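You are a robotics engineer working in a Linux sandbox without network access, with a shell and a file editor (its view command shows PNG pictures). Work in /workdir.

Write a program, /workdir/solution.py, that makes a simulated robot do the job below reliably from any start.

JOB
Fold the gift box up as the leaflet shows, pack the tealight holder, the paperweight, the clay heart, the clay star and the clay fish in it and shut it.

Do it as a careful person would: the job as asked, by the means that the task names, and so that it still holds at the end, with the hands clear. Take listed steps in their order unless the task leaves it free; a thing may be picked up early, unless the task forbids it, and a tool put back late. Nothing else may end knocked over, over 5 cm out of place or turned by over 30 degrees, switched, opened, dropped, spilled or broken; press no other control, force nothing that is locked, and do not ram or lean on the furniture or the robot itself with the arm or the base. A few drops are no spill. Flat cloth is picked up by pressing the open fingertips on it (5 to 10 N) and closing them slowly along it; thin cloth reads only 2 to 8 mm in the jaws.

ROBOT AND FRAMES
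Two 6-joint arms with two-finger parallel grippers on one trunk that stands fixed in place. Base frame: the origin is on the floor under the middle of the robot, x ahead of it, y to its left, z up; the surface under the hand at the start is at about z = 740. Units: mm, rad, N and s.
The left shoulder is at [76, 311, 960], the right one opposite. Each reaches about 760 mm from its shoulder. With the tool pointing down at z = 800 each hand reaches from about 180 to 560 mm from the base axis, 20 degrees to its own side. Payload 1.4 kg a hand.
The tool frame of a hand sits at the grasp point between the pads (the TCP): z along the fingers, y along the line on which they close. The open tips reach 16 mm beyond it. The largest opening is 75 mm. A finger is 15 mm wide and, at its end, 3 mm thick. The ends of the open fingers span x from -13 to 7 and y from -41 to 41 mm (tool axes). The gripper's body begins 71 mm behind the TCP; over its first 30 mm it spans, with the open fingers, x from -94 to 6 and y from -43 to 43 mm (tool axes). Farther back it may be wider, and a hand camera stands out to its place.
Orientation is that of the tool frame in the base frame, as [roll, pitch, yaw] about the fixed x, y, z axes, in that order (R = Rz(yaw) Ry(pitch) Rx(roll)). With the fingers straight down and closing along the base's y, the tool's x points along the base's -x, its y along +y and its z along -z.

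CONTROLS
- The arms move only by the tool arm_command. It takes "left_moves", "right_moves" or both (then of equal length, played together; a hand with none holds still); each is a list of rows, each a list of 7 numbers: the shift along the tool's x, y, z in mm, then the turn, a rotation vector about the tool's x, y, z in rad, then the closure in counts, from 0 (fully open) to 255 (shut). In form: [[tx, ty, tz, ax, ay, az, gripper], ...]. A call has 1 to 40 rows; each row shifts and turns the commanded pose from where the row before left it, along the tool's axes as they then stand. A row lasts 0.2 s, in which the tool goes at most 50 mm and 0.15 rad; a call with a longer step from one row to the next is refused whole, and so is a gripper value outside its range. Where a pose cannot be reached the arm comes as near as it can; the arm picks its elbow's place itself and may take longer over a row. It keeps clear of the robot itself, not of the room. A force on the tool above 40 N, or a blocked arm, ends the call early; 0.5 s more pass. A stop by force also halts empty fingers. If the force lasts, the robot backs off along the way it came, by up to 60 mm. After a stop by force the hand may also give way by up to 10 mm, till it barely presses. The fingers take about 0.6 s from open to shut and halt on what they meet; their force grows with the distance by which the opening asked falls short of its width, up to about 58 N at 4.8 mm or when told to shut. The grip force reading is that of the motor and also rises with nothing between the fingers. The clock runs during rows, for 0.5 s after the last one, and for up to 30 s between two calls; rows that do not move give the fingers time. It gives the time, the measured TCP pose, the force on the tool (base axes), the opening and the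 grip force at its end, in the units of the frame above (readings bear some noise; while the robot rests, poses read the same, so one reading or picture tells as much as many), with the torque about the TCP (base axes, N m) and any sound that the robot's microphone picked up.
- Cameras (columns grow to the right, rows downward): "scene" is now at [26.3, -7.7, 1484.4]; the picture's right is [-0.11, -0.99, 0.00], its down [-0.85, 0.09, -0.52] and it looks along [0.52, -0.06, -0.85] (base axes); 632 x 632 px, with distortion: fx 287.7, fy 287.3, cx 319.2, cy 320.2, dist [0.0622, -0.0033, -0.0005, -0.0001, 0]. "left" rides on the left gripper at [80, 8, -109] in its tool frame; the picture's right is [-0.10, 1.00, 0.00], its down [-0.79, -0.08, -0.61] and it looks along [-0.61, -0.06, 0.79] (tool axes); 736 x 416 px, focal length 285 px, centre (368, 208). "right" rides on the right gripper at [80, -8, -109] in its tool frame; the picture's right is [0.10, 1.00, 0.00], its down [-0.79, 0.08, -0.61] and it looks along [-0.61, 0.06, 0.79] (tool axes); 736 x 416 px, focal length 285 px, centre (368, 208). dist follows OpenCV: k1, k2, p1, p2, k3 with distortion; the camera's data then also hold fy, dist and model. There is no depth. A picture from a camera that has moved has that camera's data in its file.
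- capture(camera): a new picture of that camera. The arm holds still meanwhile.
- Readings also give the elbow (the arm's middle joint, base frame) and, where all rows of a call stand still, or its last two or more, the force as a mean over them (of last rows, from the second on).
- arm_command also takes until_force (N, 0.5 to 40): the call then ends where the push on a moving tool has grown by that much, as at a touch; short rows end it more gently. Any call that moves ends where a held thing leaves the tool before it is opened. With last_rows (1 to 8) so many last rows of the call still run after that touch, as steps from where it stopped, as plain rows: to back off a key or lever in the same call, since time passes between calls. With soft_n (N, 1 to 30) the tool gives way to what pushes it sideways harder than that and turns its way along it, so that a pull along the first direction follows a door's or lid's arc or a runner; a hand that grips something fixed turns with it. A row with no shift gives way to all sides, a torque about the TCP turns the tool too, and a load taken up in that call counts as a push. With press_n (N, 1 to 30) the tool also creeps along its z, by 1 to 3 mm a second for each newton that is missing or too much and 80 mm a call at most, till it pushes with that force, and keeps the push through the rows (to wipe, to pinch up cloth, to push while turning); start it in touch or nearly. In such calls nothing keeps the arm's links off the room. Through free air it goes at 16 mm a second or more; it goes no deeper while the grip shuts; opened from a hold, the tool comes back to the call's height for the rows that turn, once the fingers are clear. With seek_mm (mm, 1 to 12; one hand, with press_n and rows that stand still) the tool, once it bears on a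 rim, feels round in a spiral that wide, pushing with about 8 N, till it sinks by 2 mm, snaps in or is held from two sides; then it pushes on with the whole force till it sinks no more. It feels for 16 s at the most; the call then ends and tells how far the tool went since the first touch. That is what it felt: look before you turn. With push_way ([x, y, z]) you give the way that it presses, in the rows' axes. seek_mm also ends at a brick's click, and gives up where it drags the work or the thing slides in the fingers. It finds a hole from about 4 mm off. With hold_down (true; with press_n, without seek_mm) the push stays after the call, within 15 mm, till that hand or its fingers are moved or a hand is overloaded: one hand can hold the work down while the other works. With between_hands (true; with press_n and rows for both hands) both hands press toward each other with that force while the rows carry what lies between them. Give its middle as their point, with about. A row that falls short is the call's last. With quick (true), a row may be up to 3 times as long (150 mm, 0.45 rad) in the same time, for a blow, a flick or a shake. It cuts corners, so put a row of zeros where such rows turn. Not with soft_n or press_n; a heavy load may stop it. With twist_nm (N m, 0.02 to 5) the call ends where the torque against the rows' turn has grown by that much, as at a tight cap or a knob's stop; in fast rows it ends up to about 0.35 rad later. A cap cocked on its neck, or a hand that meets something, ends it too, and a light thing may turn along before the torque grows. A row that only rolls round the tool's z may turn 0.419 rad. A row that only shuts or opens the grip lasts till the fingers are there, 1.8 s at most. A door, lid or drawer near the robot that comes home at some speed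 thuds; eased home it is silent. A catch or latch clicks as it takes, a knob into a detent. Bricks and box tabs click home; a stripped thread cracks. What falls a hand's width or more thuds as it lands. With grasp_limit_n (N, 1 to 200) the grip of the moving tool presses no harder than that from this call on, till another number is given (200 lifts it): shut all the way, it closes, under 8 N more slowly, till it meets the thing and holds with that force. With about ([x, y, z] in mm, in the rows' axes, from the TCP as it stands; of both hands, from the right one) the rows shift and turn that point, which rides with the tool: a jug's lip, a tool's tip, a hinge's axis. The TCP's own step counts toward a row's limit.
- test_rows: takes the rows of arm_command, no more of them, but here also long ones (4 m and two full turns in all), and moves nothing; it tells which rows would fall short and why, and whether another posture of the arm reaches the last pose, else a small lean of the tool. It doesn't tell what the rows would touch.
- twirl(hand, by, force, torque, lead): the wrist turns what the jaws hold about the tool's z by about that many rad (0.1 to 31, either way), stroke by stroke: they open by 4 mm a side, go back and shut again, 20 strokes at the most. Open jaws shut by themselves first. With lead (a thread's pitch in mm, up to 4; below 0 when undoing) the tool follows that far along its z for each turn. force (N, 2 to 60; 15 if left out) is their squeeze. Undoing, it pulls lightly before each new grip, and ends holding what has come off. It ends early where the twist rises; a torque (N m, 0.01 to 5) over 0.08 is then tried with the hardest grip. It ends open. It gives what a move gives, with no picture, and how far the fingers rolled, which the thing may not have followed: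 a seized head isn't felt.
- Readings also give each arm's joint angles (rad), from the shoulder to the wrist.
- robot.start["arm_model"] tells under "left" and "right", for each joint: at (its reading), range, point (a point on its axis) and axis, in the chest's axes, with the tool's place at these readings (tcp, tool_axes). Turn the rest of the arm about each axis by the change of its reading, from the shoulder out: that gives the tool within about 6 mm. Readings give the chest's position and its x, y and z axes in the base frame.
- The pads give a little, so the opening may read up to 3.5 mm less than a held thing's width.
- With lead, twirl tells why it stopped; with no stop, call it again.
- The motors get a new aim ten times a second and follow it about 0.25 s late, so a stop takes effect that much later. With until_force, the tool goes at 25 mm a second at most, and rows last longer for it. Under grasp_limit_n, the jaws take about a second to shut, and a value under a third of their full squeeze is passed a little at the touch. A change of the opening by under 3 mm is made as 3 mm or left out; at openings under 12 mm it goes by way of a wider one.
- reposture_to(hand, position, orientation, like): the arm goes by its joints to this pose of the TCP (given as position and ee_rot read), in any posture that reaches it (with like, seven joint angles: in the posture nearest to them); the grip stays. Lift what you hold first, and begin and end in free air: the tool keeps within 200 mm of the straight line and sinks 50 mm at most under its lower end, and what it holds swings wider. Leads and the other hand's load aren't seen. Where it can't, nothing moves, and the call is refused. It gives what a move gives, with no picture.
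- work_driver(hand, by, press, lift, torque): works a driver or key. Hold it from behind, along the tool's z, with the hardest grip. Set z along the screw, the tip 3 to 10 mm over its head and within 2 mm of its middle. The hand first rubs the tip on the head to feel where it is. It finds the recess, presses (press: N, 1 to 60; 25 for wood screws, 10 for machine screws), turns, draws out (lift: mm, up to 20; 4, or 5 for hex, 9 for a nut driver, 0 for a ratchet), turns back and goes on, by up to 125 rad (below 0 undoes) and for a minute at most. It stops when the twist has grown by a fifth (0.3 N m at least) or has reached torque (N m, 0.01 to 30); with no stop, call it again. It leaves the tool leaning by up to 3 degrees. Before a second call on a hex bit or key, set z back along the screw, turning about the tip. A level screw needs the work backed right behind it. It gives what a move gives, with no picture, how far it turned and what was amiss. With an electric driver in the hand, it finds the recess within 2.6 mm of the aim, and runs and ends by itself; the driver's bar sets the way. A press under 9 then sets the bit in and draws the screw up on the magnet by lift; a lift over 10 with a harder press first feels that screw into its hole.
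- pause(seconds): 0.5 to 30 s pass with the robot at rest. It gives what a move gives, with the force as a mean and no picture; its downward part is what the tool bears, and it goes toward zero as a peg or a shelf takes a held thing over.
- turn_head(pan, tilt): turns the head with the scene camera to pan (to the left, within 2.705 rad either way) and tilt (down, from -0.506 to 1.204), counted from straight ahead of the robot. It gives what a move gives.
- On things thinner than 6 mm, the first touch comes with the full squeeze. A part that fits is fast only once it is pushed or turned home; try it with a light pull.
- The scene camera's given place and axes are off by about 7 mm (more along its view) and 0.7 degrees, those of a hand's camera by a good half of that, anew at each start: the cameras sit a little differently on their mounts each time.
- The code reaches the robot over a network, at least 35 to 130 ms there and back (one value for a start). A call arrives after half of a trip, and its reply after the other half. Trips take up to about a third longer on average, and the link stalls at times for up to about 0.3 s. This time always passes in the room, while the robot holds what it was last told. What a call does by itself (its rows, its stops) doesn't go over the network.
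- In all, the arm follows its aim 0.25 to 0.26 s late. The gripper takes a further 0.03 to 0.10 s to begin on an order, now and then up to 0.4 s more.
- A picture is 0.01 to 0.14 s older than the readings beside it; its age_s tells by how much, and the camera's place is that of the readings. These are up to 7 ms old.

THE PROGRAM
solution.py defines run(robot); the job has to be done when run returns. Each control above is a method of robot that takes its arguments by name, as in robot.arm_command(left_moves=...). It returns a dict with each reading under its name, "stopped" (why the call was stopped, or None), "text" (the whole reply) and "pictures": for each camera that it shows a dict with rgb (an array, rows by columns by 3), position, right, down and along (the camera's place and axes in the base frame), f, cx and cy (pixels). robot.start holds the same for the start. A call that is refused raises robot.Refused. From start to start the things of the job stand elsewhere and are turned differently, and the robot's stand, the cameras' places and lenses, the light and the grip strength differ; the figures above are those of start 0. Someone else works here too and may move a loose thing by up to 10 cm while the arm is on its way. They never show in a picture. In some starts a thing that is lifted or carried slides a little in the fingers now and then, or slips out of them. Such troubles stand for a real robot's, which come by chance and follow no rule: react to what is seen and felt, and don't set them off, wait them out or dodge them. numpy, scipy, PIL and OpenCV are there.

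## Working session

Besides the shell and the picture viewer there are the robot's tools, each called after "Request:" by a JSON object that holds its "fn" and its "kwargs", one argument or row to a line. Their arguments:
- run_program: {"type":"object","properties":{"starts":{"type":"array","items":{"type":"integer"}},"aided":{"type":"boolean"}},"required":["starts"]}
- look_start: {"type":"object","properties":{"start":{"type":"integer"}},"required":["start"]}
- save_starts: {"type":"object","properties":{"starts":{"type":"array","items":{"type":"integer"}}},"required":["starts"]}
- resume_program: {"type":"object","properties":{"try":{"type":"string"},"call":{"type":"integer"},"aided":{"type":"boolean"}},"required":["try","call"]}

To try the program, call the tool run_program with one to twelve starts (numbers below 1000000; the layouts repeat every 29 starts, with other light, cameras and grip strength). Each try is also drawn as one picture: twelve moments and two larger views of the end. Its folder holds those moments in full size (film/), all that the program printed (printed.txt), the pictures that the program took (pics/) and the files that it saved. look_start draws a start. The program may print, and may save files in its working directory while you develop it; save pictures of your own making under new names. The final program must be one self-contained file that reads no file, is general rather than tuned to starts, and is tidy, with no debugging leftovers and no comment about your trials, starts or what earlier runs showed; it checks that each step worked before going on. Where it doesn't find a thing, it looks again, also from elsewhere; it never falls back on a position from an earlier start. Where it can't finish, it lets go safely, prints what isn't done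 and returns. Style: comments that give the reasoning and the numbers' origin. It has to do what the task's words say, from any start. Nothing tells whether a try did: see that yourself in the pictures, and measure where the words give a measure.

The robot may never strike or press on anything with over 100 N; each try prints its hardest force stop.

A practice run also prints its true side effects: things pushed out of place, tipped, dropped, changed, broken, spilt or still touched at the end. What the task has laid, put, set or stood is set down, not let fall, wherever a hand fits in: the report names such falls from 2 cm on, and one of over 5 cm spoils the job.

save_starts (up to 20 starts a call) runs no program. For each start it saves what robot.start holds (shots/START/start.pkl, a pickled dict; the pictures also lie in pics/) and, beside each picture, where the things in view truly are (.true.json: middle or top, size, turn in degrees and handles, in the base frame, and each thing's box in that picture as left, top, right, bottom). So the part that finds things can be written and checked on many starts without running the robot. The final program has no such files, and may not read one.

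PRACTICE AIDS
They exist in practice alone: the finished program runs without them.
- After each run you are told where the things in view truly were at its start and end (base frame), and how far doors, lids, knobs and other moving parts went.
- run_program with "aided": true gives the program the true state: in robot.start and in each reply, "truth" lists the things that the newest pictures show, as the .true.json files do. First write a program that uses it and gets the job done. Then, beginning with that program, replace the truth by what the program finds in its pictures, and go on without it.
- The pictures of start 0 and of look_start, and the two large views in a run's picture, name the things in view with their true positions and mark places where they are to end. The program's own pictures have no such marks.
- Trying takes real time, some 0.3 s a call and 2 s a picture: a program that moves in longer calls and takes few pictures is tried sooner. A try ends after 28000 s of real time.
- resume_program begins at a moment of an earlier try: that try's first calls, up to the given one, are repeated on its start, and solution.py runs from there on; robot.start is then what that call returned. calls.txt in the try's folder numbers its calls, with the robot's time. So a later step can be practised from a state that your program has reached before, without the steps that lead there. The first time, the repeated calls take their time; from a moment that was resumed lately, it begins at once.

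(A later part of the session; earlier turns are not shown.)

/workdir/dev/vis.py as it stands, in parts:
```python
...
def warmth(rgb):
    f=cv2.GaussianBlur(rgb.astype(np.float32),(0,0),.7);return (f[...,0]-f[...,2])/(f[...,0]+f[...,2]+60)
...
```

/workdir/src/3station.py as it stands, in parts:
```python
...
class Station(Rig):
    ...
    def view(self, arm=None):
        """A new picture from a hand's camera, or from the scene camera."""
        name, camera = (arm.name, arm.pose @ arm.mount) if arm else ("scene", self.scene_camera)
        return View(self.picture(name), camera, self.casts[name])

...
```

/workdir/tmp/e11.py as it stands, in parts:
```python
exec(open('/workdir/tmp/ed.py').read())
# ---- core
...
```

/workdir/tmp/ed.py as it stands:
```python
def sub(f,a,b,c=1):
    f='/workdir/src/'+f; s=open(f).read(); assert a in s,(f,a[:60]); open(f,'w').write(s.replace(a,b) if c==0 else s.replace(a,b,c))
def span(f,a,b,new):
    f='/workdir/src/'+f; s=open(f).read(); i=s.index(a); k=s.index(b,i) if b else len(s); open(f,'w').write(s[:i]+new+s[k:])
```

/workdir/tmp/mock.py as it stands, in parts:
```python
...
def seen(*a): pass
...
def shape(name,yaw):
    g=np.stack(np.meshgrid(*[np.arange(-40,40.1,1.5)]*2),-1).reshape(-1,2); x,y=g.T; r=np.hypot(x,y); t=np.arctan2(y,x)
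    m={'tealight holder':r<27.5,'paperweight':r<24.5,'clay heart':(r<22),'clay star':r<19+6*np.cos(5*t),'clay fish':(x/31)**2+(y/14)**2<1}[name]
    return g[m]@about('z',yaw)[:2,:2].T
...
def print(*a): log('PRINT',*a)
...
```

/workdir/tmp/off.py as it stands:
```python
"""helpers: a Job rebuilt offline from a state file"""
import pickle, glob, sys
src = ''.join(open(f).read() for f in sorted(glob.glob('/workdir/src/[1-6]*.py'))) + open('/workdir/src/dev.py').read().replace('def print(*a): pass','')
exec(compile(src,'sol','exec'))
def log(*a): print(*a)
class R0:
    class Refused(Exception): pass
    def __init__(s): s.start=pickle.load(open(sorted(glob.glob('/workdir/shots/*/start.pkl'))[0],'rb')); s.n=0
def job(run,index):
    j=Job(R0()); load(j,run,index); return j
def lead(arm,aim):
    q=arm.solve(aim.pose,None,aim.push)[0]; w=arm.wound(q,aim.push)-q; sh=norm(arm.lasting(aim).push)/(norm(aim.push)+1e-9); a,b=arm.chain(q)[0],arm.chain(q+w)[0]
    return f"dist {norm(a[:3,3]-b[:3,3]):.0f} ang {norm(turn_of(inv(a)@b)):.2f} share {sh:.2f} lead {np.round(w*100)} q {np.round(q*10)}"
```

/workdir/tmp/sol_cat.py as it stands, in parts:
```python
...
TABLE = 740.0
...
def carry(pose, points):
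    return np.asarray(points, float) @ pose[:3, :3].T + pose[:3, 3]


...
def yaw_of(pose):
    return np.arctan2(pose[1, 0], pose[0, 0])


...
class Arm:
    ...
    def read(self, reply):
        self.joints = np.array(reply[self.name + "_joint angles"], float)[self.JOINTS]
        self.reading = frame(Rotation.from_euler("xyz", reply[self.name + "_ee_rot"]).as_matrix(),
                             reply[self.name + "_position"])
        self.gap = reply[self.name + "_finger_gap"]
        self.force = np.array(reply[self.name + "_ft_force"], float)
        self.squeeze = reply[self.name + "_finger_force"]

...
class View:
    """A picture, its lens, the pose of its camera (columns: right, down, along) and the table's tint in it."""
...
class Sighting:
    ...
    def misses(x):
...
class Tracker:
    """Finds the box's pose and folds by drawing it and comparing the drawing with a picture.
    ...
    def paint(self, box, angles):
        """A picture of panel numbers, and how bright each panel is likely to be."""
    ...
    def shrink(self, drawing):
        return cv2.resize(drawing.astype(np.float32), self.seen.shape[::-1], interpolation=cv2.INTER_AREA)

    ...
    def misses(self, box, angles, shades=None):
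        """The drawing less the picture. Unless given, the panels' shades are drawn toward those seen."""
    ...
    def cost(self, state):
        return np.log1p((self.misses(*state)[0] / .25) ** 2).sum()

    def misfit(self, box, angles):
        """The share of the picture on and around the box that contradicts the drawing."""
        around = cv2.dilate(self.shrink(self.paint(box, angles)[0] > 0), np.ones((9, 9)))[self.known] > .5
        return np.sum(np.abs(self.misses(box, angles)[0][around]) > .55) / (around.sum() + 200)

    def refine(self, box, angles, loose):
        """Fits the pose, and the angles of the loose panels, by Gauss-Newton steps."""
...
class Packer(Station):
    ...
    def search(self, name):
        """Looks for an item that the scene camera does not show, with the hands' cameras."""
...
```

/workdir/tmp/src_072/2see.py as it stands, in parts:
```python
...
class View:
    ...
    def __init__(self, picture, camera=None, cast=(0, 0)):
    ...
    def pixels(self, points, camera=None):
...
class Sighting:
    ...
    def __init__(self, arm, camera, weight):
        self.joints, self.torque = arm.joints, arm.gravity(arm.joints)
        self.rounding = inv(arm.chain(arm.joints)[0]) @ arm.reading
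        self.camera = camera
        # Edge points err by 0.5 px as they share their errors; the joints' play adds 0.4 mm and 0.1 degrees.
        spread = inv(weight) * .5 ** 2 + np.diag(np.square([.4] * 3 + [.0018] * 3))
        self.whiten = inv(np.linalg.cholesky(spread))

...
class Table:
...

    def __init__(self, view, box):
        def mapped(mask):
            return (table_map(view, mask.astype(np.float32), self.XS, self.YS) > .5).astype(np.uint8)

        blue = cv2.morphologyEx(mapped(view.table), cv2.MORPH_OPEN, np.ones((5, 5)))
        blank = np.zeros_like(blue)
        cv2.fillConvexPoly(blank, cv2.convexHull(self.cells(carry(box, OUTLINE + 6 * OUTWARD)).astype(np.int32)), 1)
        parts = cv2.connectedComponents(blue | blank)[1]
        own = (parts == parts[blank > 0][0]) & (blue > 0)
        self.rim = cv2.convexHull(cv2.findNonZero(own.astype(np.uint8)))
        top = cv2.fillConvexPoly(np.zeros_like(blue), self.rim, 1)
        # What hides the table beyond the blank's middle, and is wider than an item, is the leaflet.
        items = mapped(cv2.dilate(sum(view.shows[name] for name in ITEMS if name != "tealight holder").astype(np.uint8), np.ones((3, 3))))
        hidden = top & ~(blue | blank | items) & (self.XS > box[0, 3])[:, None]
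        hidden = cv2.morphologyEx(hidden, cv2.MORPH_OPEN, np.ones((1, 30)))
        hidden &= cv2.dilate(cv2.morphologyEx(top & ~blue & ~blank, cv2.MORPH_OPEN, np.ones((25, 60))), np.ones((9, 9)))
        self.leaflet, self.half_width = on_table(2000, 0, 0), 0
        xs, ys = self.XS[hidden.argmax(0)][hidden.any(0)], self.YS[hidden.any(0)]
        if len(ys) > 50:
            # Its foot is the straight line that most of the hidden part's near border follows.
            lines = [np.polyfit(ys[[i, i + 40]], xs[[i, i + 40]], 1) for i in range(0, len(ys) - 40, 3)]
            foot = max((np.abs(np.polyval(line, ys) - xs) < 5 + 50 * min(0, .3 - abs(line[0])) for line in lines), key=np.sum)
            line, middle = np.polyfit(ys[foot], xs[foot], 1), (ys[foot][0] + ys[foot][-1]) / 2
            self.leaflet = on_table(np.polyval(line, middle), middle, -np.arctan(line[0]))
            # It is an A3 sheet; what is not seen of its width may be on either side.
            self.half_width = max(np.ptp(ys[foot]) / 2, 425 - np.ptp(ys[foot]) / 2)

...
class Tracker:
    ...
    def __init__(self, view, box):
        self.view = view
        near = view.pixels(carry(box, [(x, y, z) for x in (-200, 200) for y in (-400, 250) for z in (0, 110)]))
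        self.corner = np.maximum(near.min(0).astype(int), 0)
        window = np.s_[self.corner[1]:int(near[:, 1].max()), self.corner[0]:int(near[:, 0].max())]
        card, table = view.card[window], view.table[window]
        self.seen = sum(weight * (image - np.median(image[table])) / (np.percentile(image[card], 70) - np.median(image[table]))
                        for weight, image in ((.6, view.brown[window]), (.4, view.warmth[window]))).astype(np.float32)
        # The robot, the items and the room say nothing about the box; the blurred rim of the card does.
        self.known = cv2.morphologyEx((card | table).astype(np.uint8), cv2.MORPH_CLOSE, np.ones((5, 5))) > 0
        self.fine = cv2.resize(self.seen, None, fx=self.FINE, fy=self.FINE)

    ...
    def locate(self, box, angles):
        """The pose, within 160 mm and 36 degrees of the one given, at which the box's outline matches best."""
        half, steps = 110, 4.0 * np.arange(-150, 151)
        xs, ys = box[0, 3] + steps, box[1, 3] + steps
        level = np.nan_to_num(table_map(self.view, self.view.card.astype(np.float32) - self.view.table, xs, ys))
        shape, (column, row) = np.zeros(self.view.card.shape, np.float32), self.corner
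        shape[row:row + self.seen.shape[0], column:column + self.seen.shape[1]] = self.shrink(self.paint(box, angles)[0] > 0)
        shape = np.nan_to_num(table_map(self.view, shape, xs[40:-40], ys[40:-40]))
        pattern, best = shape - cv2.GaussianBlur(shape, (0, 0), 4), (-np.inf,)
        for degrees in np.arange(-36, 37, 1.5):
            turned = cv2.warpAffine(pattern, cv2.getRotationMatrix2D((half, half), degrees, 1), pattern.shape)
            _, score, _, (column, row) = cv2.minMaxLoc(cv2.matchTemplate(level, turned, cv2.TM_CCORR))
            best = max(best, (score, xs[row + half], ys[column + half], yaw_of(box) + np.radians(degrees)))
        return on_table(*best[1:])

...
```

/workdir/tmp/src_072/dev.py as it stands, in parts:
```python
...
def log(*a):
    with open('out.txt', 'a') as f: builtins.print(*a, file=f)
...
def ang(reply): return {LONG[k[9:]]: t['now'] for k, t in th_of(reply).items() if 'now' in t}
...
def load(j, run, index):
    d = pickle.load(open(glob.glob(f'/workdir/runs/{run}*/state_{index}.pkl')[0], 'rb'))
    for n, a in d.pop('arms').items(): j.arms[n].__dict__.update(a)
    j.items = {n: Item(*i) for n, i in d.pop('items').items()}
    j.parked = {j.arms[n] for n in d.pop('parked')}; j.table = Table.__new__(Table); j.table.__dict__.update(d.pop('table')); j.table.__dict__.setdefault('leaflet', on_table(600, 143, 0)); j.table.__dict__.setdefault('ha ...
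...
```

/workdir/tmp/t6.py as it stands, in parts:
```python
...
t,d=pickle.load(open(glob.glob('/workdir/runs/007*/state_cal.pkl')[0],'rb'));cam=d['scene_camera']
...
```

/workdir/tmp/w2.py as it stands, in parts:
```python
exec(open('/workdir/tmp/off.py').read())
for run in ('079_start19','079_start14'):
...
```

View /workdir/tmp/m.png

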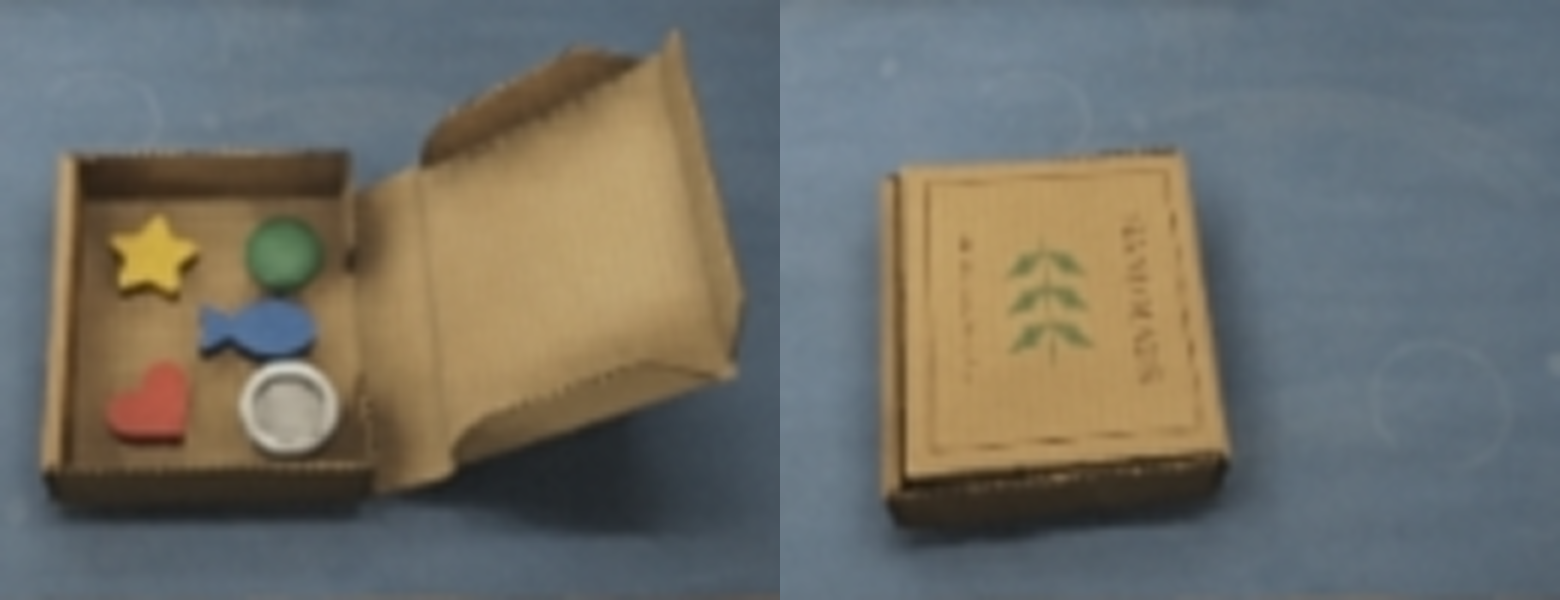

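```bash
cd /workdir; tail -22 runs/066_start18/out.txt | cut -c1-180; echo; tail -16 runs/058_start18/out.txt | cut -c1-200; echo; awk '/^== 20/,0' runs/078_start22/out.txt | cut -c1-180 | head -24;  awk '/^== 20/,0' runs/079_start7/out.txt | cut -c1-180 | head -22
```

```text
  held 46.6 19.2 [ 0.1 -0.5 -2.6]
  down 46.5 [ 1.4  0.2 -2.2]
 look 1627 box [393.8  33. ] 5.8 err [-0.5  0.8] -0.2 fit 0.012 
== 20 shut the box (call 570, 1627 s, real 195, near 395)
  plan right 25.0 20.0 [ 0.4  0.5 -0.8] (32, array([ 4.2, 17.4,  5.1]))
    pushed r miss [ -2.4  -0.2 -13.3]  gap 0.0 0.2 flap=12.9 lid=18.9 back=90.5 err [0.5 0.8] -0.2
 look 1681 box [395.1  34.3] 8.2 err [1.8 2.1] 2.2 fit 0.013 back=34() lid=8(6.2) flap=43(29.1) no: star
    hover l miss [-3.8 -0.2 -5.3]  gap 0.0 35.1 back=40.7 lid=6.2 
    pushed r miss [-3.4 -2.3 -4.5]  gap 0.0 0.2 lid=48.3 back=90.5 err [1.8 1.1] 2.2
    met l miss [-1.3 -0.1 -0.2]  gap 49.6 0.7 flap=49.0 lid=56.1 err [1.8 1.1] 2.2
    tuck l miss [-0.5  2.2  0.2] x [0.  0.3 0.2] gap 46.6 1.2 flap=63.1 lid=58.7 err [1.6 1.3] 2.2
    tuck l miss [0.  3.3 0.1] x [0.1 0.9 0.5] gap 42.9 1.5 flap=79.1 lid=60.6 err [1.5 2.1] 2.2
    tuck l miss [-0.1  0.9  0.6] x [0.2 1.1 0.7] gap 39.1 0.6 flap=86.3 lid=63.2 err [1.5 2.2] 2.2
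    tuck l miss [ 0.2 -0.  -0.5] x [0.2 1.1 0.6] gap 36.4 0.8 flap=94.1 lid=64.8 err [1.6 2. ] 2.2
    tuck l miss [ 0.3  1.4 -3.4] x [0.2 1.1 0.1] gap 36.3 0.9 flap=98.5 lid=66.5 err [1.5 2.2] 2.2
    tuck l miss [ 0.5  1.8 -1.4] x [ 0.2  1.5 -0. ] gap 36.3 0.6 lid=70.1 err [1.5 2.2] 2.2
    tuck l miss [ 0.2  1.5 -3. ] x [ 0.2  1.6 -0.5] gap 36.3 0.6 lid=72.5 err [1.5 2.1] 2.2
    tuck l miss [ 0.2  1.5 -2.7] x [ 0.3  1.8 -0.8] gap 36.3 0.7 lid=76.5 err [1.5 2.1] 2.2
    steer l miss [ 0.6 -3.4 -0.6] x [0. 0. 0.] gap 75.0 0.1 back=87.6 flap=86.5 nbe=89.6 lid=92.5 
    steer l miss [ 0.8 -2.7 -0.3] x [-0.  -0.5 -0.4] gap 75.0 0.0 
 look 1744 box [393.6  38.4] 6.6 err [0.3 0.2] -0.4 fit 0.000 back=87() lid=96() flap=88(85.8) no: fish,older,eight,heart, star
== DONE call 612 real 377

     L [ 0.7 73.7 62. ] 36.8 R [ -7.6 -90.   46.2] [393.6  56.3]
MARK tucked 1337.3 call 524
 T opened ([394.0, 62.0, 741.0], -178.0, 0) {'top': 94.9, 'flap': 91.4, 'bw': 87.0, 'fw': 89.5, 'iw': 84.3, 'lid': 85.7, 'nw': 98.7, 'fs': 89.8, 'ns': 89.8}
     L [ -0.2 130.   63.1] 75.0 R [ -6.7 -90.6  46.5] [393.6  56.3]
 T 86 ([394.0, 62.0, 741.0], -178.0, 0) {'top': 94.9, 'flap': 88.4, 'bw': 87.4, 'fw': 89.5, 'iw': 84.3, 'lid': 91.0, 'nw': 98.5, 'fs': 89.8, 'ns': 89.8}
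     L [  0.6 132.   49.4] 74.8 R [ -6.7 -90.6  46.5] [393.6  56.3]
 T 91 ([393.0, 63.0, 741.0], -178.0, 0) {'top': 94.9, 'fw': 89.5, 'iw': 84.3, 'flap': 85.1, 'bw': 87.7, 'lid': 94.6, 'nw': 98.4, 'fs': 89.8, 'ns': 89.8}
     L [ -0.2 132.5  39.9] 74.8 R [ -6.7 -90.5  46.5] [393.6  56.3]
 T L off ([393.0, 62.0, 742.0], -178.0, 0) {'bw': 87.7, 'top': 94.9, 'fw': 89.5, 'iw': 84.3, 'flap': 85.1, 'lid': 94.6, 'nw': 98.4, 'fs': 89.8, 'ns': 89.8}
     L [ -0.2 126.3  92.7] 74.8 R [ -6.7 -90.2  46.7] [393.6  56.3]
 T R off ([393.0, 62.0, 742.0], -178.0, 0) {'top': 94.9, 'bw': 87.7, 'fw': 89.5, 'iw': 84.3, 'flap': 85.1, 'lid': 94.6, 'nw': 98.4, 'fs': 89.8, 'ns': 89.8}
     L [  0.3 126.7  93. ] 74.8 R [  -5.9 -111.9   61.1] [393.6  56.3]
 T end ([393.0, 62.0, 742.0], -178.0, 0) {'top': 94.9, 'fw': 89.5, 'iw': 84.3, 'flap': 85.1}
     L [-110.1  477.2  182.5] 74.8 R [-106.4 -558.3  167.6] [393.6  56.3]
 T later None {'top': 94.9, 'fw': 89.5, 'iw': 84.3}
     L [-110.4  477.   182.6] 74.8 R [-106.4 -558.7  168. ] [393.6  56.3]

== 20 shut the box (call 418, 1149 s, real 1501, near 383)
  plan right 33.3 20.0 [ 0.4  0.5 -0.8] (28, array([ 2.1, 35.5,  5.1]))
    hold l miss [ 1.9  0.7 -0.8] x [ 0.5  0.5 12.6] gap 0.0 44.9  
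    pushed r miss [  0.3  -5.9 -12.9]  gap 0.0 27.4  flap=3.0 lid=21.4 err [ 0.8 -0.9] -0.4
 look 1204 box [364.6  15.2] 1.2 err [ 1.  -0.7] 0.2 fit 0.023 back=37() lid=12(7.6) flap=20(18.3) 
   misfit 0.022
    pushed r miss [-0.3 -6.2 -4.3]  gap 0.0 27.9  top=92.1 lid=49.8 inner=87.1 flap=21.3 back=90.5 err [ 1.  -0.7] 0.2
    met l miss [ 2.5 -0.2  1.7]  gap 48.9 0.7  flap=33.0 lid=59.0 err [ 1.  -0.7] 0.2
    tuck l miss [ 1.  12.7  0.7] x [0.  1.8 1. ] gap 46.0 0.0  lid=64.9 err [0.9 0.9] 0.2
    tuck l miss [ 0.7 11.3 -1.8] x [0.1 2.8 1.2] gap 43.2 0.5  flap=29.0 lid=68.7 err [0.9 1.3] 0.2
    tuck l miss [ 1.1  7.8 -1.7] x [0.1 2.8 1.1] gap 39.0 0.4  lid=72.0 err [0.9 1.4] 0.2
    tuck l miss [ 0.8  3.2 -1.2] x [0.1 2.8 0.9] gap 36.1 0.9  lid=75.0 err [0.9 1.4] 0.2
    tuck l miss [ 0.9  2.  -1.5] x [0.1 2.9 0.8] gap 36.4 0.8  lid=78.1 err [0.9 1.4] 0.2
    tuck l miss [ 1.   1.8 -1.1] x [0.1 2.9 0.7] gap 36.4 0.5  lid=81.2 err [0.9 1.3] 0.2
    tuck l miss [ 1.   2.  -1.7] x [0.1 3.  0.5] gap 36.4 0.7  lid=84.0 err [0.9 1.4] 0.2
    tuck l miss [ 1.   2.8 -3.6] x [0.1 3.  0.1] gap 36.1 0.6  flap=24.2 lid=87.3 err [0.9 1.4] 0.2
    steer l miss [ 5.4 -3.8 -4.8] x [0. 0. 0.] gap 74.9 0.0  flap=7.1 lid=89.5 
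    steer l miss [ 5.6 -3.2 -3.5] x [ 0.  -0.8 -1.5] gap 74.6 0.0  flap=-0.1 
    steer l miss [ 5.6 -2.9 -3.1] x [ 0.  -1.4 -2.7] gap 74.6 0.0  
 look 1263 box [365.8  19.7] 1.7 err [ 1.3 -0.1] 0.7 fit 0.035 back=50() lid=51(53.7) flap=32() 
   misfit 0.035
    pushed r miss [-10.4 -10.  -27.2]  gap 0.0 28.1  inner=84.2 top=95.0 lid=63.0 flap=17.1 err [ -3.7 -53.1] -5.3
    met l miss [-1.5 -8.4 -9.6]  gap 49.4 0.0  flap=-51.9 back=59.3 fbe=102.2 err [ -3.7 -53.1] -5.3
    tuck l miss [ 0.7 25.3  2.3] x [0.1 2.6 1.5] gap 46.8 0.1  back=49.0 lid=55.4 flap=-15.1 fbe=89.6 err [ -4.1 -41.8] -5.3
== 20 shut the box (call 438, 1156 s, real 1526, near 393)
  plan right 28.1 20.0 [ 0.4  0.5 -0.8] (20, array([ 5.2, 20. ,  4.4]))
    hold l miss [-2.6  0.5 -1.8] x [ 1.1 -0.5 13.7] gap 0.0 39.0  
    pushed r miss [ 1.9 -4.3 -6.5]  gap 0.0 14.3  lid=19.4 back=90.5 err [-0.4  1.7] -0.3
 look 1212 box [378.5  25.4] -2.5 err [0.5 1.1] -2.5 fit 0.023 back=43() lid=-0(6.4) flap=59(53.0) 
   misfit 0.022
    pushed r miss [ 2.3 -4.2 -4.6]  gap 0.0 13.9  top=96.3 lid=49.9 inner=57.4 err [0.5 1.1] -2.5
    met l miss [-0.3 10.5  1.3]  gap 44.4 0.4  flap=54.9 lid=66.4 top=84.8 back=84.7 err [0.5 1.1] -2.5
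    tuck l miss [0.7 6.2 2.4] x [-0.   1.1  0.9] gap 44.4 1.1  back=90.5 flap=57.5 lid=64.6 err [ 0.5 -0. ] -1.5
    tuck l miss [ 0.5  4.3 -0.2] x [-0.1  1.7  1.2] gap 41.6 1.3  flap=59.3 lid=66.6 err [0.5 0. ] -1.5
    tuck l miss [ 0.8 -0.1  1.8] x [-0.1  1.9  1.6] gap 38.8 1.7  flap=64.2 lid=70.2 err [ 0.5 -0. ] -1.5
    tuck l miss [ 0.6 -2.7 -0.5] x [-0.1  1.2  1.3] gap 36.0 1.4  flap=71.7 lid=72.0 err [ 0.5 -0.1] -1.5
    tuck l miss [ 0.6 -2.8 -1.1] x [-0.   0.5  0.8] gap 36.0 2.3  flap=75.4 lid=75.7 err [ 0.4 -0.8] -1.5
    tuck l miss [ 0.2 -1.8 -4.5] x [ 0.  -0.4 -0.3] gap 36.0 1.7  lid=77.6 err [ 0.4 -0.9] -1.5
    tuck l miss [  0.7  -1.5 -12. ] x [ 0.1 -1.7 -2.4] gap 36.0 0.4  back=86.3 flap=72.0 nbe=89.4 lid=80.5 err [ 0.3 -2.5] -1.5
    tuck l miss [  0.3   0.5 -22.7] x [ 0.1 -1.5 -2.6] gap 35.7 0.1  err [ 0.3 -1.6] -1.5
    steer l miss [ 0.   1.2 -8.2] x [0. 0. 0.] gap 74.5 0.1  top=81.3 flap=30.1 back=90.4 inner=67.0 lid=86.4 
    steer l miss [ 0.3  1.8 -5.5] x [-0.  -0.3 -2. ] gap 74.5 0.1  flap=18.3 
    steer l miss [ 0.7  2.6 -5.1] x [-0.  -0.3 -3. ] gap 74.5 0.1  flap=14.5 
 look 1270 box [380.6  26.7] -0.6 err [1.6 1.4] 0.4 fit 0.022 back=45() lid=55(51.1) flap=35(32.1) 
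   misfit 0.023
    pushed r miss [ -8.4  -6.6 -19.8]  gap 0.0 14.8  inner=54.3 top=92.0 lid=61.5 flap=32.1 err [ -3.4 -49.6] -6.6
```

```bash
cd /workdir; sed -n 247,294p runs/079_start10/out.txt | grep -v follow | cut -c1-190; python - <<'E'
import pickle,cv2,numpy as np
L=pickle.load(open(f'runs/079_start10/log.pkl','rb'))
I=[i for i,(c,d,r) in enumerate(L) if c=='scene' and min(abs(d['state'][h][1,3]) for h in ('left','right'))>380][-12:]
print(I)
T=[cv2.resize(L[i][2]['pictures']['scene']['rgb'][305:380,280:380],None,fx=4,fy=4,interpolation=cv2.INTER_CUBIC) for i in I]
cv2.imwrite('tmp/m.png',np.vstack([np.hstack(T[i:i+4]) for i in (0,4,8)])[...,::-1])
E
```

```text
== 14 fold the flap up (call 374, 968 s, real 1315, near 35)
  plan right 55.8 20.0 [-0.   0.1 -1. ] (30, array([   5.2, -160. ,    4.4]))
    hold l miss [ 3.3  2.  -1. ] x [-1.1  8.1 20.5] gap 0.0 36.6  nw=90.8 
    met r miss [-1.  -0.6 -2. ]  gap 56.4 0.2 tilt [-0.5  0.3  0.2] err [-0.5 -0.3] 1.2
    tipped r miss [-0.9 -5.3  0.3]  gap 45.2 0.0 tilt [-1.9 -0.   0. ] flap=9.5 
    waited r miss [-0.9 -5.3  0.3]  gap 45.2 0.1 tilt [-1.8 -0.   0. ] 
TROUBLE the edge of the flap slipped out of the pinch
 look 1017 box [410.6  17. ] 1.1 err [-0.1 -0.5] 1.1 fit 0.000 flap=10(9.5) 
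  plan right 57.2 20.0 [-0.   0.1 -1. ] (30, array([   5.2, -160. ,    4.4]))
    hold l miss [ 3.4  2.3 -1.1] x [ 1.3  4.2 21.7] gap 0.0 36.7  
    dwelt r miss [ 0.6 -2.5 -0.8]  gap 34.0 1.9  err [-0.1 -0.5] 1.1
 look 1056 box [410.8  17. ] 1.1 err [ 0.1 -0.4] 1.1 fit 0.000 flap=55(56.5) 
== 15 pack the clay fish (call 402, 1056 s, real 1411, near 36)
  item clay fish left [464.8 434.8 740. ] [ 2.3 -0.1  0. ] 1.3 37 42 [ 0.  0. -1.] err [ 0.1 -1.7]
  held 33.3 18.9 [ 0.7 -0.5 -0.4]
  down 33.3 [ 1.  -2.4  0.7]
 look 1087 box [410.8  17.2] 1.1 err [ 0.1 -0.3] 1.1 fit 0.012 
== 16 pack the tealight holder (call 414, 1087 s, real 1447, near 333)
  rake tealight holder [ 775.1 -295.   740. ] 12.233413319236918 [ 0.9  0.  -0.5]
    raked r miss [-2.5 -2.7 -4.8]  gap 0.0 39.4  
 look 1112 box [410.6  17.2] 1.1 err [-0.1 -0.3] 1.1 fit 0.012 
  item tealight holder right [ 678.7 -292.2  740. ] [-2.8 -0.7  0. ] 1.11 56 25 [ 0.6 -0.  -0.8] err [ 2.  -0.6]
  held 54.1 19.8 [-1.5 -2.2 -2.6]
  down 54.1 [ 1.2  0.7 -7.3]
 look 1150 box [407.3  16.3] 0.8 err [-0.4 -0.2] 0.8 fit 0.012 
== 17 pack the paperweight (call 431, 1150 s, real 1520, near 429)
  item paperweight right [ 457.2 -486.7  740. ] [-2.6 -1.7  0. ] 0.86 47 34 [ 0.  0. -1.] err [ 2.5 -2.2]
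  item paperweight right [ 456.7 -487.6  740. ] [-0.5 -0.9  0. ] 0.87 48 34 [ 0.  0. -1.] err [ 2.  -3.1]
  held 47.3 18.9 [ 0.3 -0.1 -0.6]
   misfit 0.027
  down 47.3 [ 0.3  0.3 -1.5]
 look 1194 box [407.3  16.3] 0.8 err [-0.4 -0.2] 0.8 fit 0.013 
== 18 pack the clay heart (call 446, 1194 s, real 1576, near 375)
  item clay heart left [363.  378.7 740. ] [ 1.3 -0.6  0. ] 1.1 46 45 [ 0.  0. -1.] err [ 1.3 -0.8]
  held 41.1 17.2 [-0.3 -1.   0.8]
  down 41.1 [ 0.6 -0.4  1.3]
 look 1224 box [408.3  16.2] 0.6 err [ 0.6 -0.2] 0.6 fit 0.014 
== 19 pack the clay star (call 458, 1224 s, real 1617, near 366)
  item clay star left [712.1 291.7 740. ] [0.6 0.2 0. ] 1.37 48 28 [ 0.7 -0.  -0.7] err [-3.6 -0.8]
  held 46.6 18.7 [-0.4 -2.9 -1. ]
   misfit 0.033
  down 46.6 [-0.7  5.5 -3.3]
 look 1260 box [408.3  16.2] 0.6 err [ 0.6 -0.3] 0.6 fit 0.014 
== 20 shut the box (call 470, 1260 s, real 1668, near 337)
[57, 59, 61, 63, 65, 68, 69, 72, 76, 79, 82, 84]
```

View /workdir/tmp/m.png

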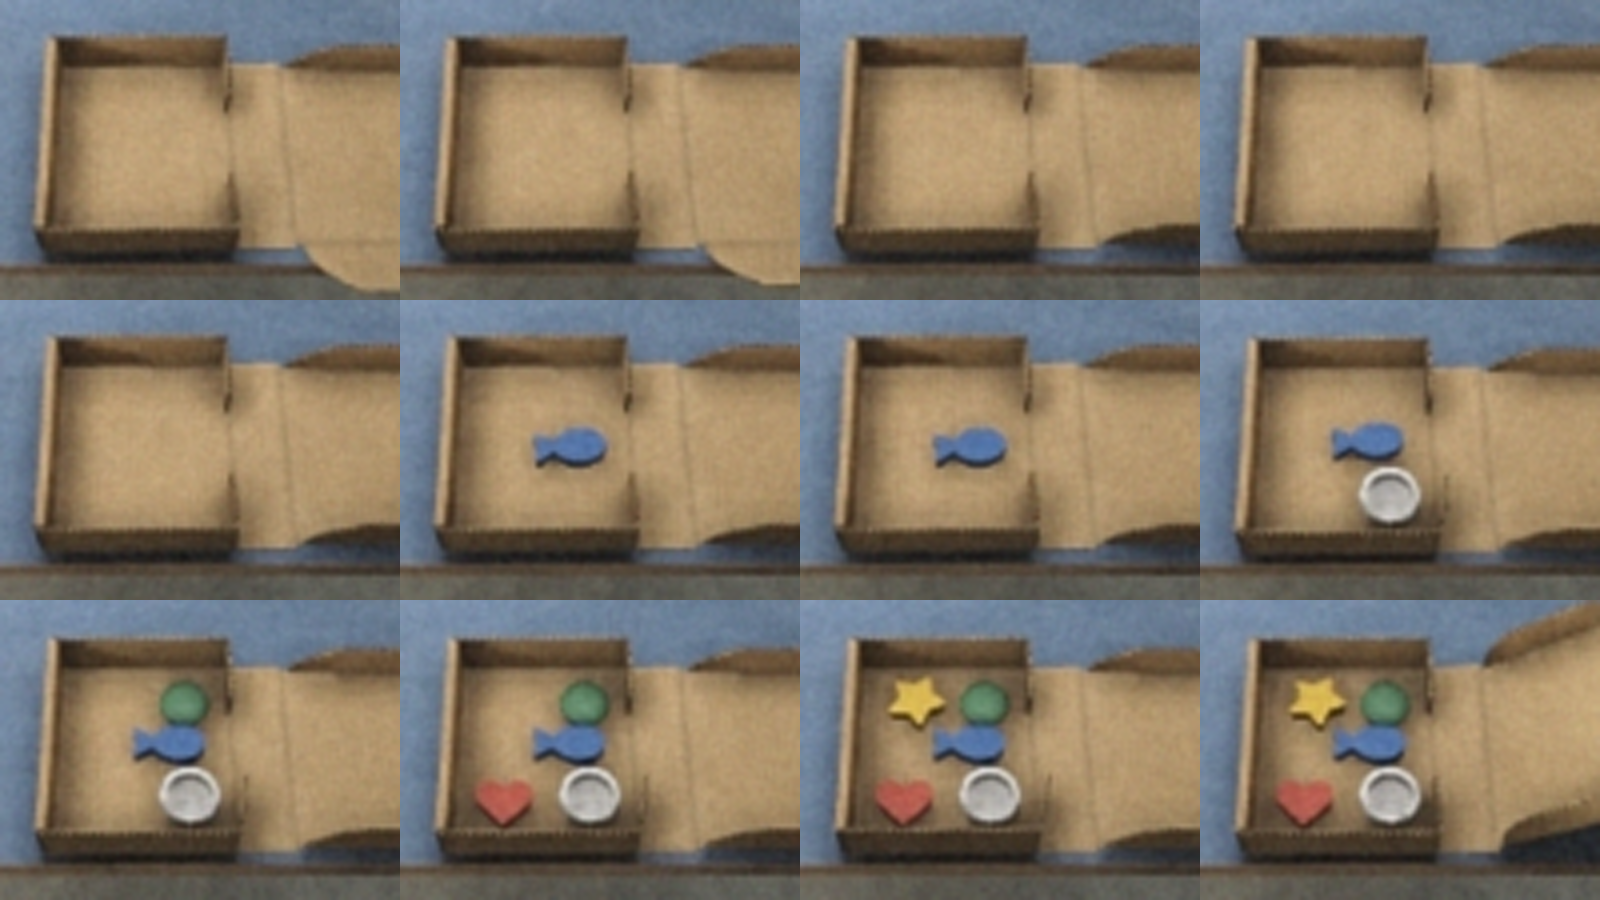

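```bash
cd /workdir; cat > tmp/t2.py <<'E'
exec(open('/workdir/tmp/off.py').read())
def case(run):
    d=glob.glob(f'/workdir/runs/{run}')[0]
    L=pickle.load(open(d+'/log.pkl','rb')); st=pickle.load(open(d+'/state_20.pkl','rb'))
    for c,dd,r in L:
        if c=='scene' and dd['angles']['back']==42:
            return st,dd,r
T=[]
for run in ('079_start3','079_start18','079_start7','078_start22','079_start10'):
    st,dd,r=case(run); v=View(r['pictures']['scene'],dd['cam'],st['casts']['scene']); tr=Tracker(v,dd['box'])
    A={**dd['angles'],**ang(r)}
    best=min(((tr.cost((dd['box'],{**A,'back':b})),b) for b in range(0,70,2)))
    A['back']=best[1]
    b,a=tr.refine(dd['box'],A,['back','lid','flap'])
    print(run,best,{k:round(a[k]) for k in ('back','lid','flap')},ang(r).get('lid'),(b-dd['box'])[:2,3],np.degrees(yaw_of(b)-yaw_of(dd['box'])),tr.cost((b,a)),tr.misfit(b,a))
    lab,sh=tr.paint(b,a); m,sh=tr.misses(b,a); im=np.zeros(tr.seen.shape); im[tr.known]=m
    x0,y0=tr.corner; rgb=r['pictures']['scene']['rgb'][y0:y0+im.shape[0],x0:x0+im.shape[1]]
    g=lambda x:np.repeat(np.clip(x,0,255).astype(np.uint8)[...,None],3,2)
    e=g(128+im*160); e[~tr.known]=(0,0,200)
    T.append(cv2.resize(np.hstack([rgb,g(tr.seen*200),g(tr.shrink(sh.astype(np.float32)[lab])*200),e]),(1560,int(1560/4/im.shape[1]*im.shape[0]))))
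cv2.imwrite('/workdir/tmp/m.png',np.vstack(T)[...,::-1])
E
python tmp/t2.py
```

```text
079_start3 (np.float32(2655.5767), 40) {'back': 36, 'lid': 9, 'flap': 52} 4.9 [0.7 0.2] 0.1718695236697716 2651.2651 0.012430238457635717
079_start18 (np.float32(5215.0376), 40) {'back': 37, 'lid': 10, 'flap': 52} 6.4 [-0.  -1.4] -0.14323220800080794 5083.9097 0.011786038077969175
079_start7 (np.float32(2606.9314), 40) {'back': 38, 'lid': 8, 'flap': 54} 6.4 [ 1.1 -1.7] 0.12297983429820729 2542.1719 0.01382083176278427
078_start22 (np.float32(6347.373), 42) {'back': 39, 'lid': 10, 'flap': 19} 7.6 [ 0. -0.] 0.2603875933359259 6095.9624 0.022259554808903823
079_start10 (np.float32(3789.4377), 4) {'back': 6, 'lid': 31, 'flap': 58} 32.7 [ 0.1 -0.7] -0.3551154371996985 3787.4106 0.012796815014929618
```

View /workdir/tmp/m.png

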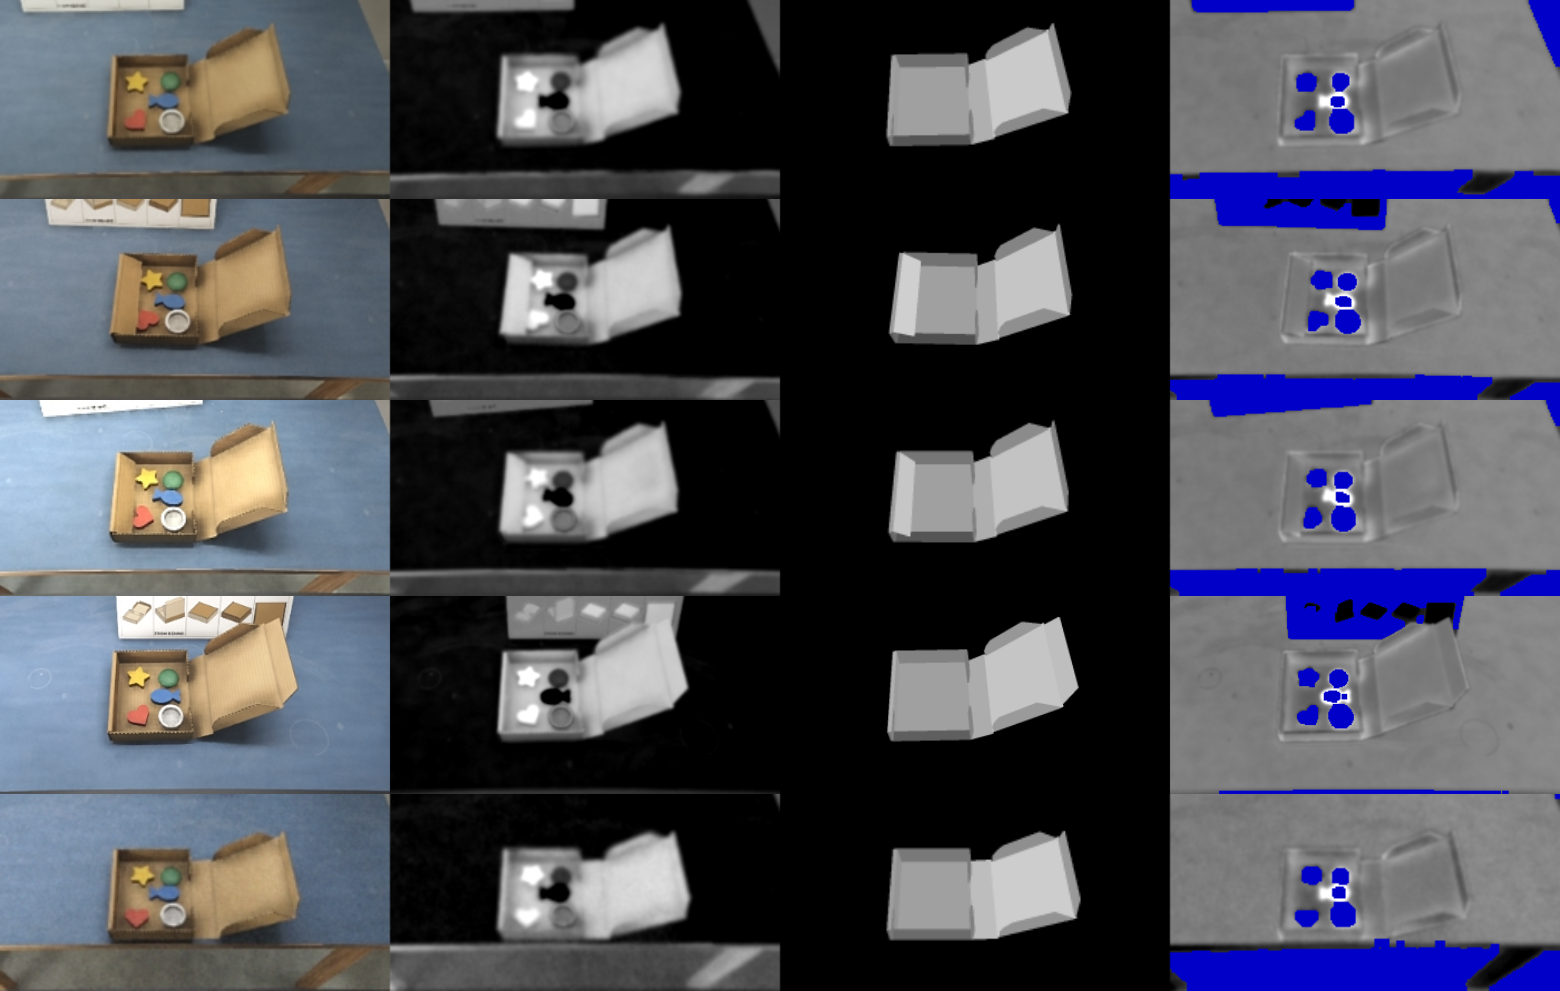

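```bash
cd /workdir; python - <<'E'
import glob,re
for d in sorted(glob.glob('runs/079*')):
    L=open(d+'/out.txt').read().split('\n'); step=0; out=[]
    for i,l in enumerate(L):
        m=re.match(r'== (\d+)',l)
        if m: step=m[1]
        if 'tipped' in l:
            met=[x for x in L[i-12:i] if '  met ' in x][-1]
            f=lambda l:re.search(r'miss \[(.*?)\]',l)[1].split()
            k=0 if step in('5','6','12','13') else 1
            w=L[i+1]
            out.append(f"{step}:m{f(met)[k]},{f(met)[2]}>{f(w)[k]} g{re.search(r'gap (\S+ \S+)',w)[1]} "+','.join(re.findall(r'(?:top|inner|ns|fs|nw|fw|flap)=([\d.]+)',l)))
    print(d[-7:],' | '.join(out))
E
```

```text
start10 5:m-2.9,4.5>1.3 g53.0 4.0 32.2 | 6:m0.9,-0.9>-0.9 g54.4 0.1 7.9 | 11:m2.,-1.8>-1.2 g60.5 5.0 18.2,14.9 | 12:m0.1,-1.9>4.1 g43.9 0.1 6.6 | 13:m-3.7,4.7>1.4 g44.9 5.8 33.3 | 14:m-0.6,-2.>-5.3 g45.2 0.1 9.5
start14 5:m-2.7,5.2>-1.6 g56.4 6.6 32.7 | 6:m-0.6,0.9>-1. g53.6 0.1 8.6 | 11:m1.8,-0.6>3.6 g60.8 0.1  | 11:m1.9,-0.7>4. g60.6 0.1  | 11:m1.9,-0.6>4.4 g59.0 0.0  | 11:m2.1,-0.3>-0.7 g58.6 0.0 4.3 | 11:m2.7,-0.7>-1.2 g60.0 0.0 7.0 | 11:m3.8,-0.7>4.3 g60.2 0.0 
start15 5:m-2.9,6.1>-3. g58.5 6.3 32.4 | 6:m0.3,-2.4>-0.6 g54.8 0.0 8.2
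start18 5:m-0.5,-0.6>0.1 g58.0 6.5 25.9 | 6:m-1.2,0.4>2.8 g52.2 0.0 8.0 | 11:m2.2,-0.2>-1.6 g59.7 0.0 3.1 | 11:m2.9,-0.5>1.4 g58.6 0.0 3.2,5.0 | 11:m3.6,-0.3>1. g61.2 5.5 19.0,22.4 | 11:m4.2,-0.6>2.2 g61.2 5.1 22.5,24.8 | 12:m-0.3,-0.1>1.6 g50.7 6.5 27.9 | 13:m-1.4,-1.1>-5.5 g45.1 0.1 8.4 | 14:m-0.8,-0.2>-2.1 g54.1 6.6 29.0
start19 5:m-2.6,4.3>-1.3 g58.1 5.7 32.5 | 6:m0.6,-1.>-0. g54.7 0.2 7.3 | 11:m1.9,-1.5>-2.1 g60.0 0.1 2.0,2.5 | 11:m2.4,-1.6>-3.9 g60.2 0.1 4.6 | 11:m3.3,-1.7>-3.6 g60.2 0.1 7.7,5.6 | 11:m4.6,-1.7>0.6 g59.5 0.1 27.2,20.2 | 11:m6.4,-2.6>3. g59.8 0.9 31.0,21.2 | 11:m6.7,-2.1>9.7 g59.5 0.0 36.8,28.1
start26 5:m-2.4,4.3>-1.1 g56.6 6.5 33.3 | 6:m1.3,-2.4>-0.2 g58.2 6.2 25.8 | 11:m2.,-2.>-0.7 g60.1 0.0 2.4 | 11:m3.,-2.1>0.4 g58.5 0.0 5.4 | 11:m3.9,-2.5>1.6 g60.6 4.8 24.9,18.0 | 12:m0.8,-1.4>0.1 g50.0 7.1 28.1 | 13:m-2.1,-2.3>-0.9 g50.2 7.3 27.4,101.8 | 14:m-0.4,-1.4>1.8 g47.9 6.4 26.6
_start3 5:m1.7,3.7>-0.8 g59.0 6.9 26.4 | 6:m1.8,-1.8>1.4 g51.8 0.2 26.5 | 11:m2.4,-1.7>-0.2 g61.0 5.4 15.5,19.4 | 11:m3.,-1.8>-0.2 g60.3 0.0 3.6,6.8 | 11:m4.3,-2.3>1. g60.2 4.3 19.6,24.4 | 12:m1.3,-0.8>0.8 g50.2 7.0 27.7 | 13:m-2.2,-2.3>-0.5 g49.9 6.5 26.6 | 14:m-0.9,-0.7>-1.9 g53.8 7.7 28.2
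_start5 5:m-1.4,-1.1>-2.4 g53.6 0.0 7.6 | 6:m0.5,0.1>-0.6 g51.5 0.1 7.9 | 11:m2.1,-0.9>-0.7 g60.1 0.1 2.2 | 11:m2.6,-1.2>-0.6 g60.1 4.2 18.6,17.6 | 11:m4.9,-1.>1.6 g59.5 4.1 26.7,21.0 | 11:m5.6,-1.5>8.1 g60.1 0.0 31.4,30.4 | 11:m18.2,-3.2>19.9 g59.5 0.0 32.9,44.4 | 11:m16.8,-3.1>18.8 g60.3 0.0 30.9,46.8 | 11:m25.,-4.2>22.6 g59.5 0.1 30.6,51.4 | 11:m26.9,-4.8>20.5 g58.5 0.9 28.7,51.1 | 11:m25.2,-4.6>23.3 g59.3 0.2 29.3,52.7
_start7 5:m2.8,3.8>-0.7 g58.1 6.5 26.8 | 6:m1.4,-1.6>0. g54.2 0.1 7.9 | 11:m1.8,-1.5>-0.8 g60.5 5.5 15.7,18.2 | 12:m1.9,-1.6>0.8 g50.8 6.3 28.2 | 13:m-1.7,-2.1>-0.1 g50.4 6.3 26.9,100.5 | 14:m-0.6,-1.3>-1.4 g53.9 8.1 29.4
```

```bash
cd /workdir; cp -r src tmp/src_079; cat tmp/ed.py; python - <<'E'
exec(open('/workdir/tmp/ed.py').read())
# tracker: backdrop mask, items, search
sub('2see.py','''        hidden &= cv2.dilate(cv2.morphologyEx(top & ~blue & ~blank, cv2.MORPH_OPEN, np.ones((25, 60))), np.ones((9, 9)))
''','''        covered = cv2.dilate(cv2.morphologyEx(top & ~blue & ~blank, cv2.MORPH_OPEN, np.ones((25, 60))), np.ones((9, 9)))
        hidden &= covered
        # Only before the bare table is card sure to be card: the table's wooden edge and the leaflet's drawings are brown, too.
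        rows, columns = np.nonzero(cv2.erode(top, np.ones((3, 3))) & ~covered)
        at = view.pixels(np.c_[self.XS[rows], self.YS[columns], np.full(len(rows), TABLE)])
        backdrop = np.zeros(view.table.shape, np.uint8)
        backdrop[tuple(np.clip(np.round(at[:, ::-1]).astype(int), 0, np.subtract(backdrop.shape, 1)).T)] = 1
        self.backdrop = cv2.morphologyEx(backdrop, cv2.MORPH_CLOSE, np.ones((3, 3))) > 0
''')
span('2see.py','    def __init__(self, view, box):\n        self.view = view','        self.fine = ','''    def __init__(self, view, box, backdrop):
        self.view, self.backdrop = view, backdrop
        near = view.pixels(carry(box, [(x, y, z) for x in (-200, 200) for y in (-400, 250) for z in (0, 110)]))
        self.corner = np.maximum(near.min(0).astype(int), 0)
        window = np.s_[self.corner[1]:int(near[:, 1].max()), self.corner[0]:int(near[:, 0].max())]
        card, table = view.card[window], view.table[window]
        self.seen = sum(weight * (image - np.median(image[table])) / (np.percentile(image[card], 70) - np.median(image[table]))
                        for weight, image in ((.6, view.brown[window]), (.4, view.warmth[window]))).astype(np.float32)
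        # The robot, the items and the room say nothing about the box; the blurred rim of the card does.
        # The fish's blurred rim has the table's colour.
        fish = cv2.dilate(cv2.erode(view.shows["clay fish"][window].astype(np.uint8), np.ones((3, 3))), np.ones((11, 11)))
        self.known = (cv2.morphologyEx((card | table).astype(np.uint8), cv2.MORPH_CLOSE, np.ones((5, 5))) > fish) & backdrop[window]
''')
sub('2see.py','''self.view.card.astype(np.float32) - self.view.table, xs, ys))''','''(self.view.card.astype(np.float32) - self.view.table) * self.backdrop, xs, ys))''')
E
grep -n "def fit(self" -A9 src/2see.py; grep -n "self.fine = " -B3 -A2 src/2see.py
```

```text
def sub(f,a,b,c=1):
    f='/workdir/src/'+f; s=open(f).read(); assert a in s,(f,a[:60]); open(f,'w').write(s.replace(a,b) if c==0 else s.replace(a,b,c))
def span(f,a,b,new):
    f='/workdir/src/'+f; s=open(f).read(); i=s.index(a); k=s.index(b,i) if b else len(s); open(f,'w').write(s[:i]+new+s[k:])
463:    def fit(self, box, angles, guesses):
464-        """The pose and the folds that suit the picture best. Each guess gives the angles of some panels;
465-        the first and the last differ most."""
466-        folds = [{**angles, **guess} for guess in guesses]
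467-        box, best = min(((self.locate(box, fold), fold) for fold in folds[::max(1, len(folds) - 1)]), key=self.cost)
468-        box = self.refine(box, best, [])[0]
469-        return self.refine(*min(((box, fold) for fold in folds), key=self.cost), list(guesses[0]))
389-        # The fish's blurred rim has the table's colour.
390-        fish = cv2.dilate(cv2.erode(view.shows["clay fish"][window].astype(np.uint8), np.ones((3, 3))), np.ones((11, 11)))
391-        self.known = (cv2.morphologyEx((card | table).astype(np.uint8), cv2.MORPH_CLOSE, np.ones((5, 5))) > fish) & backdrop[window]
392:        self.fine = cv2.resize(self.seen, None, fx=self.FINE, fy=self.FINE)
393-
394-    @staticmethod
```

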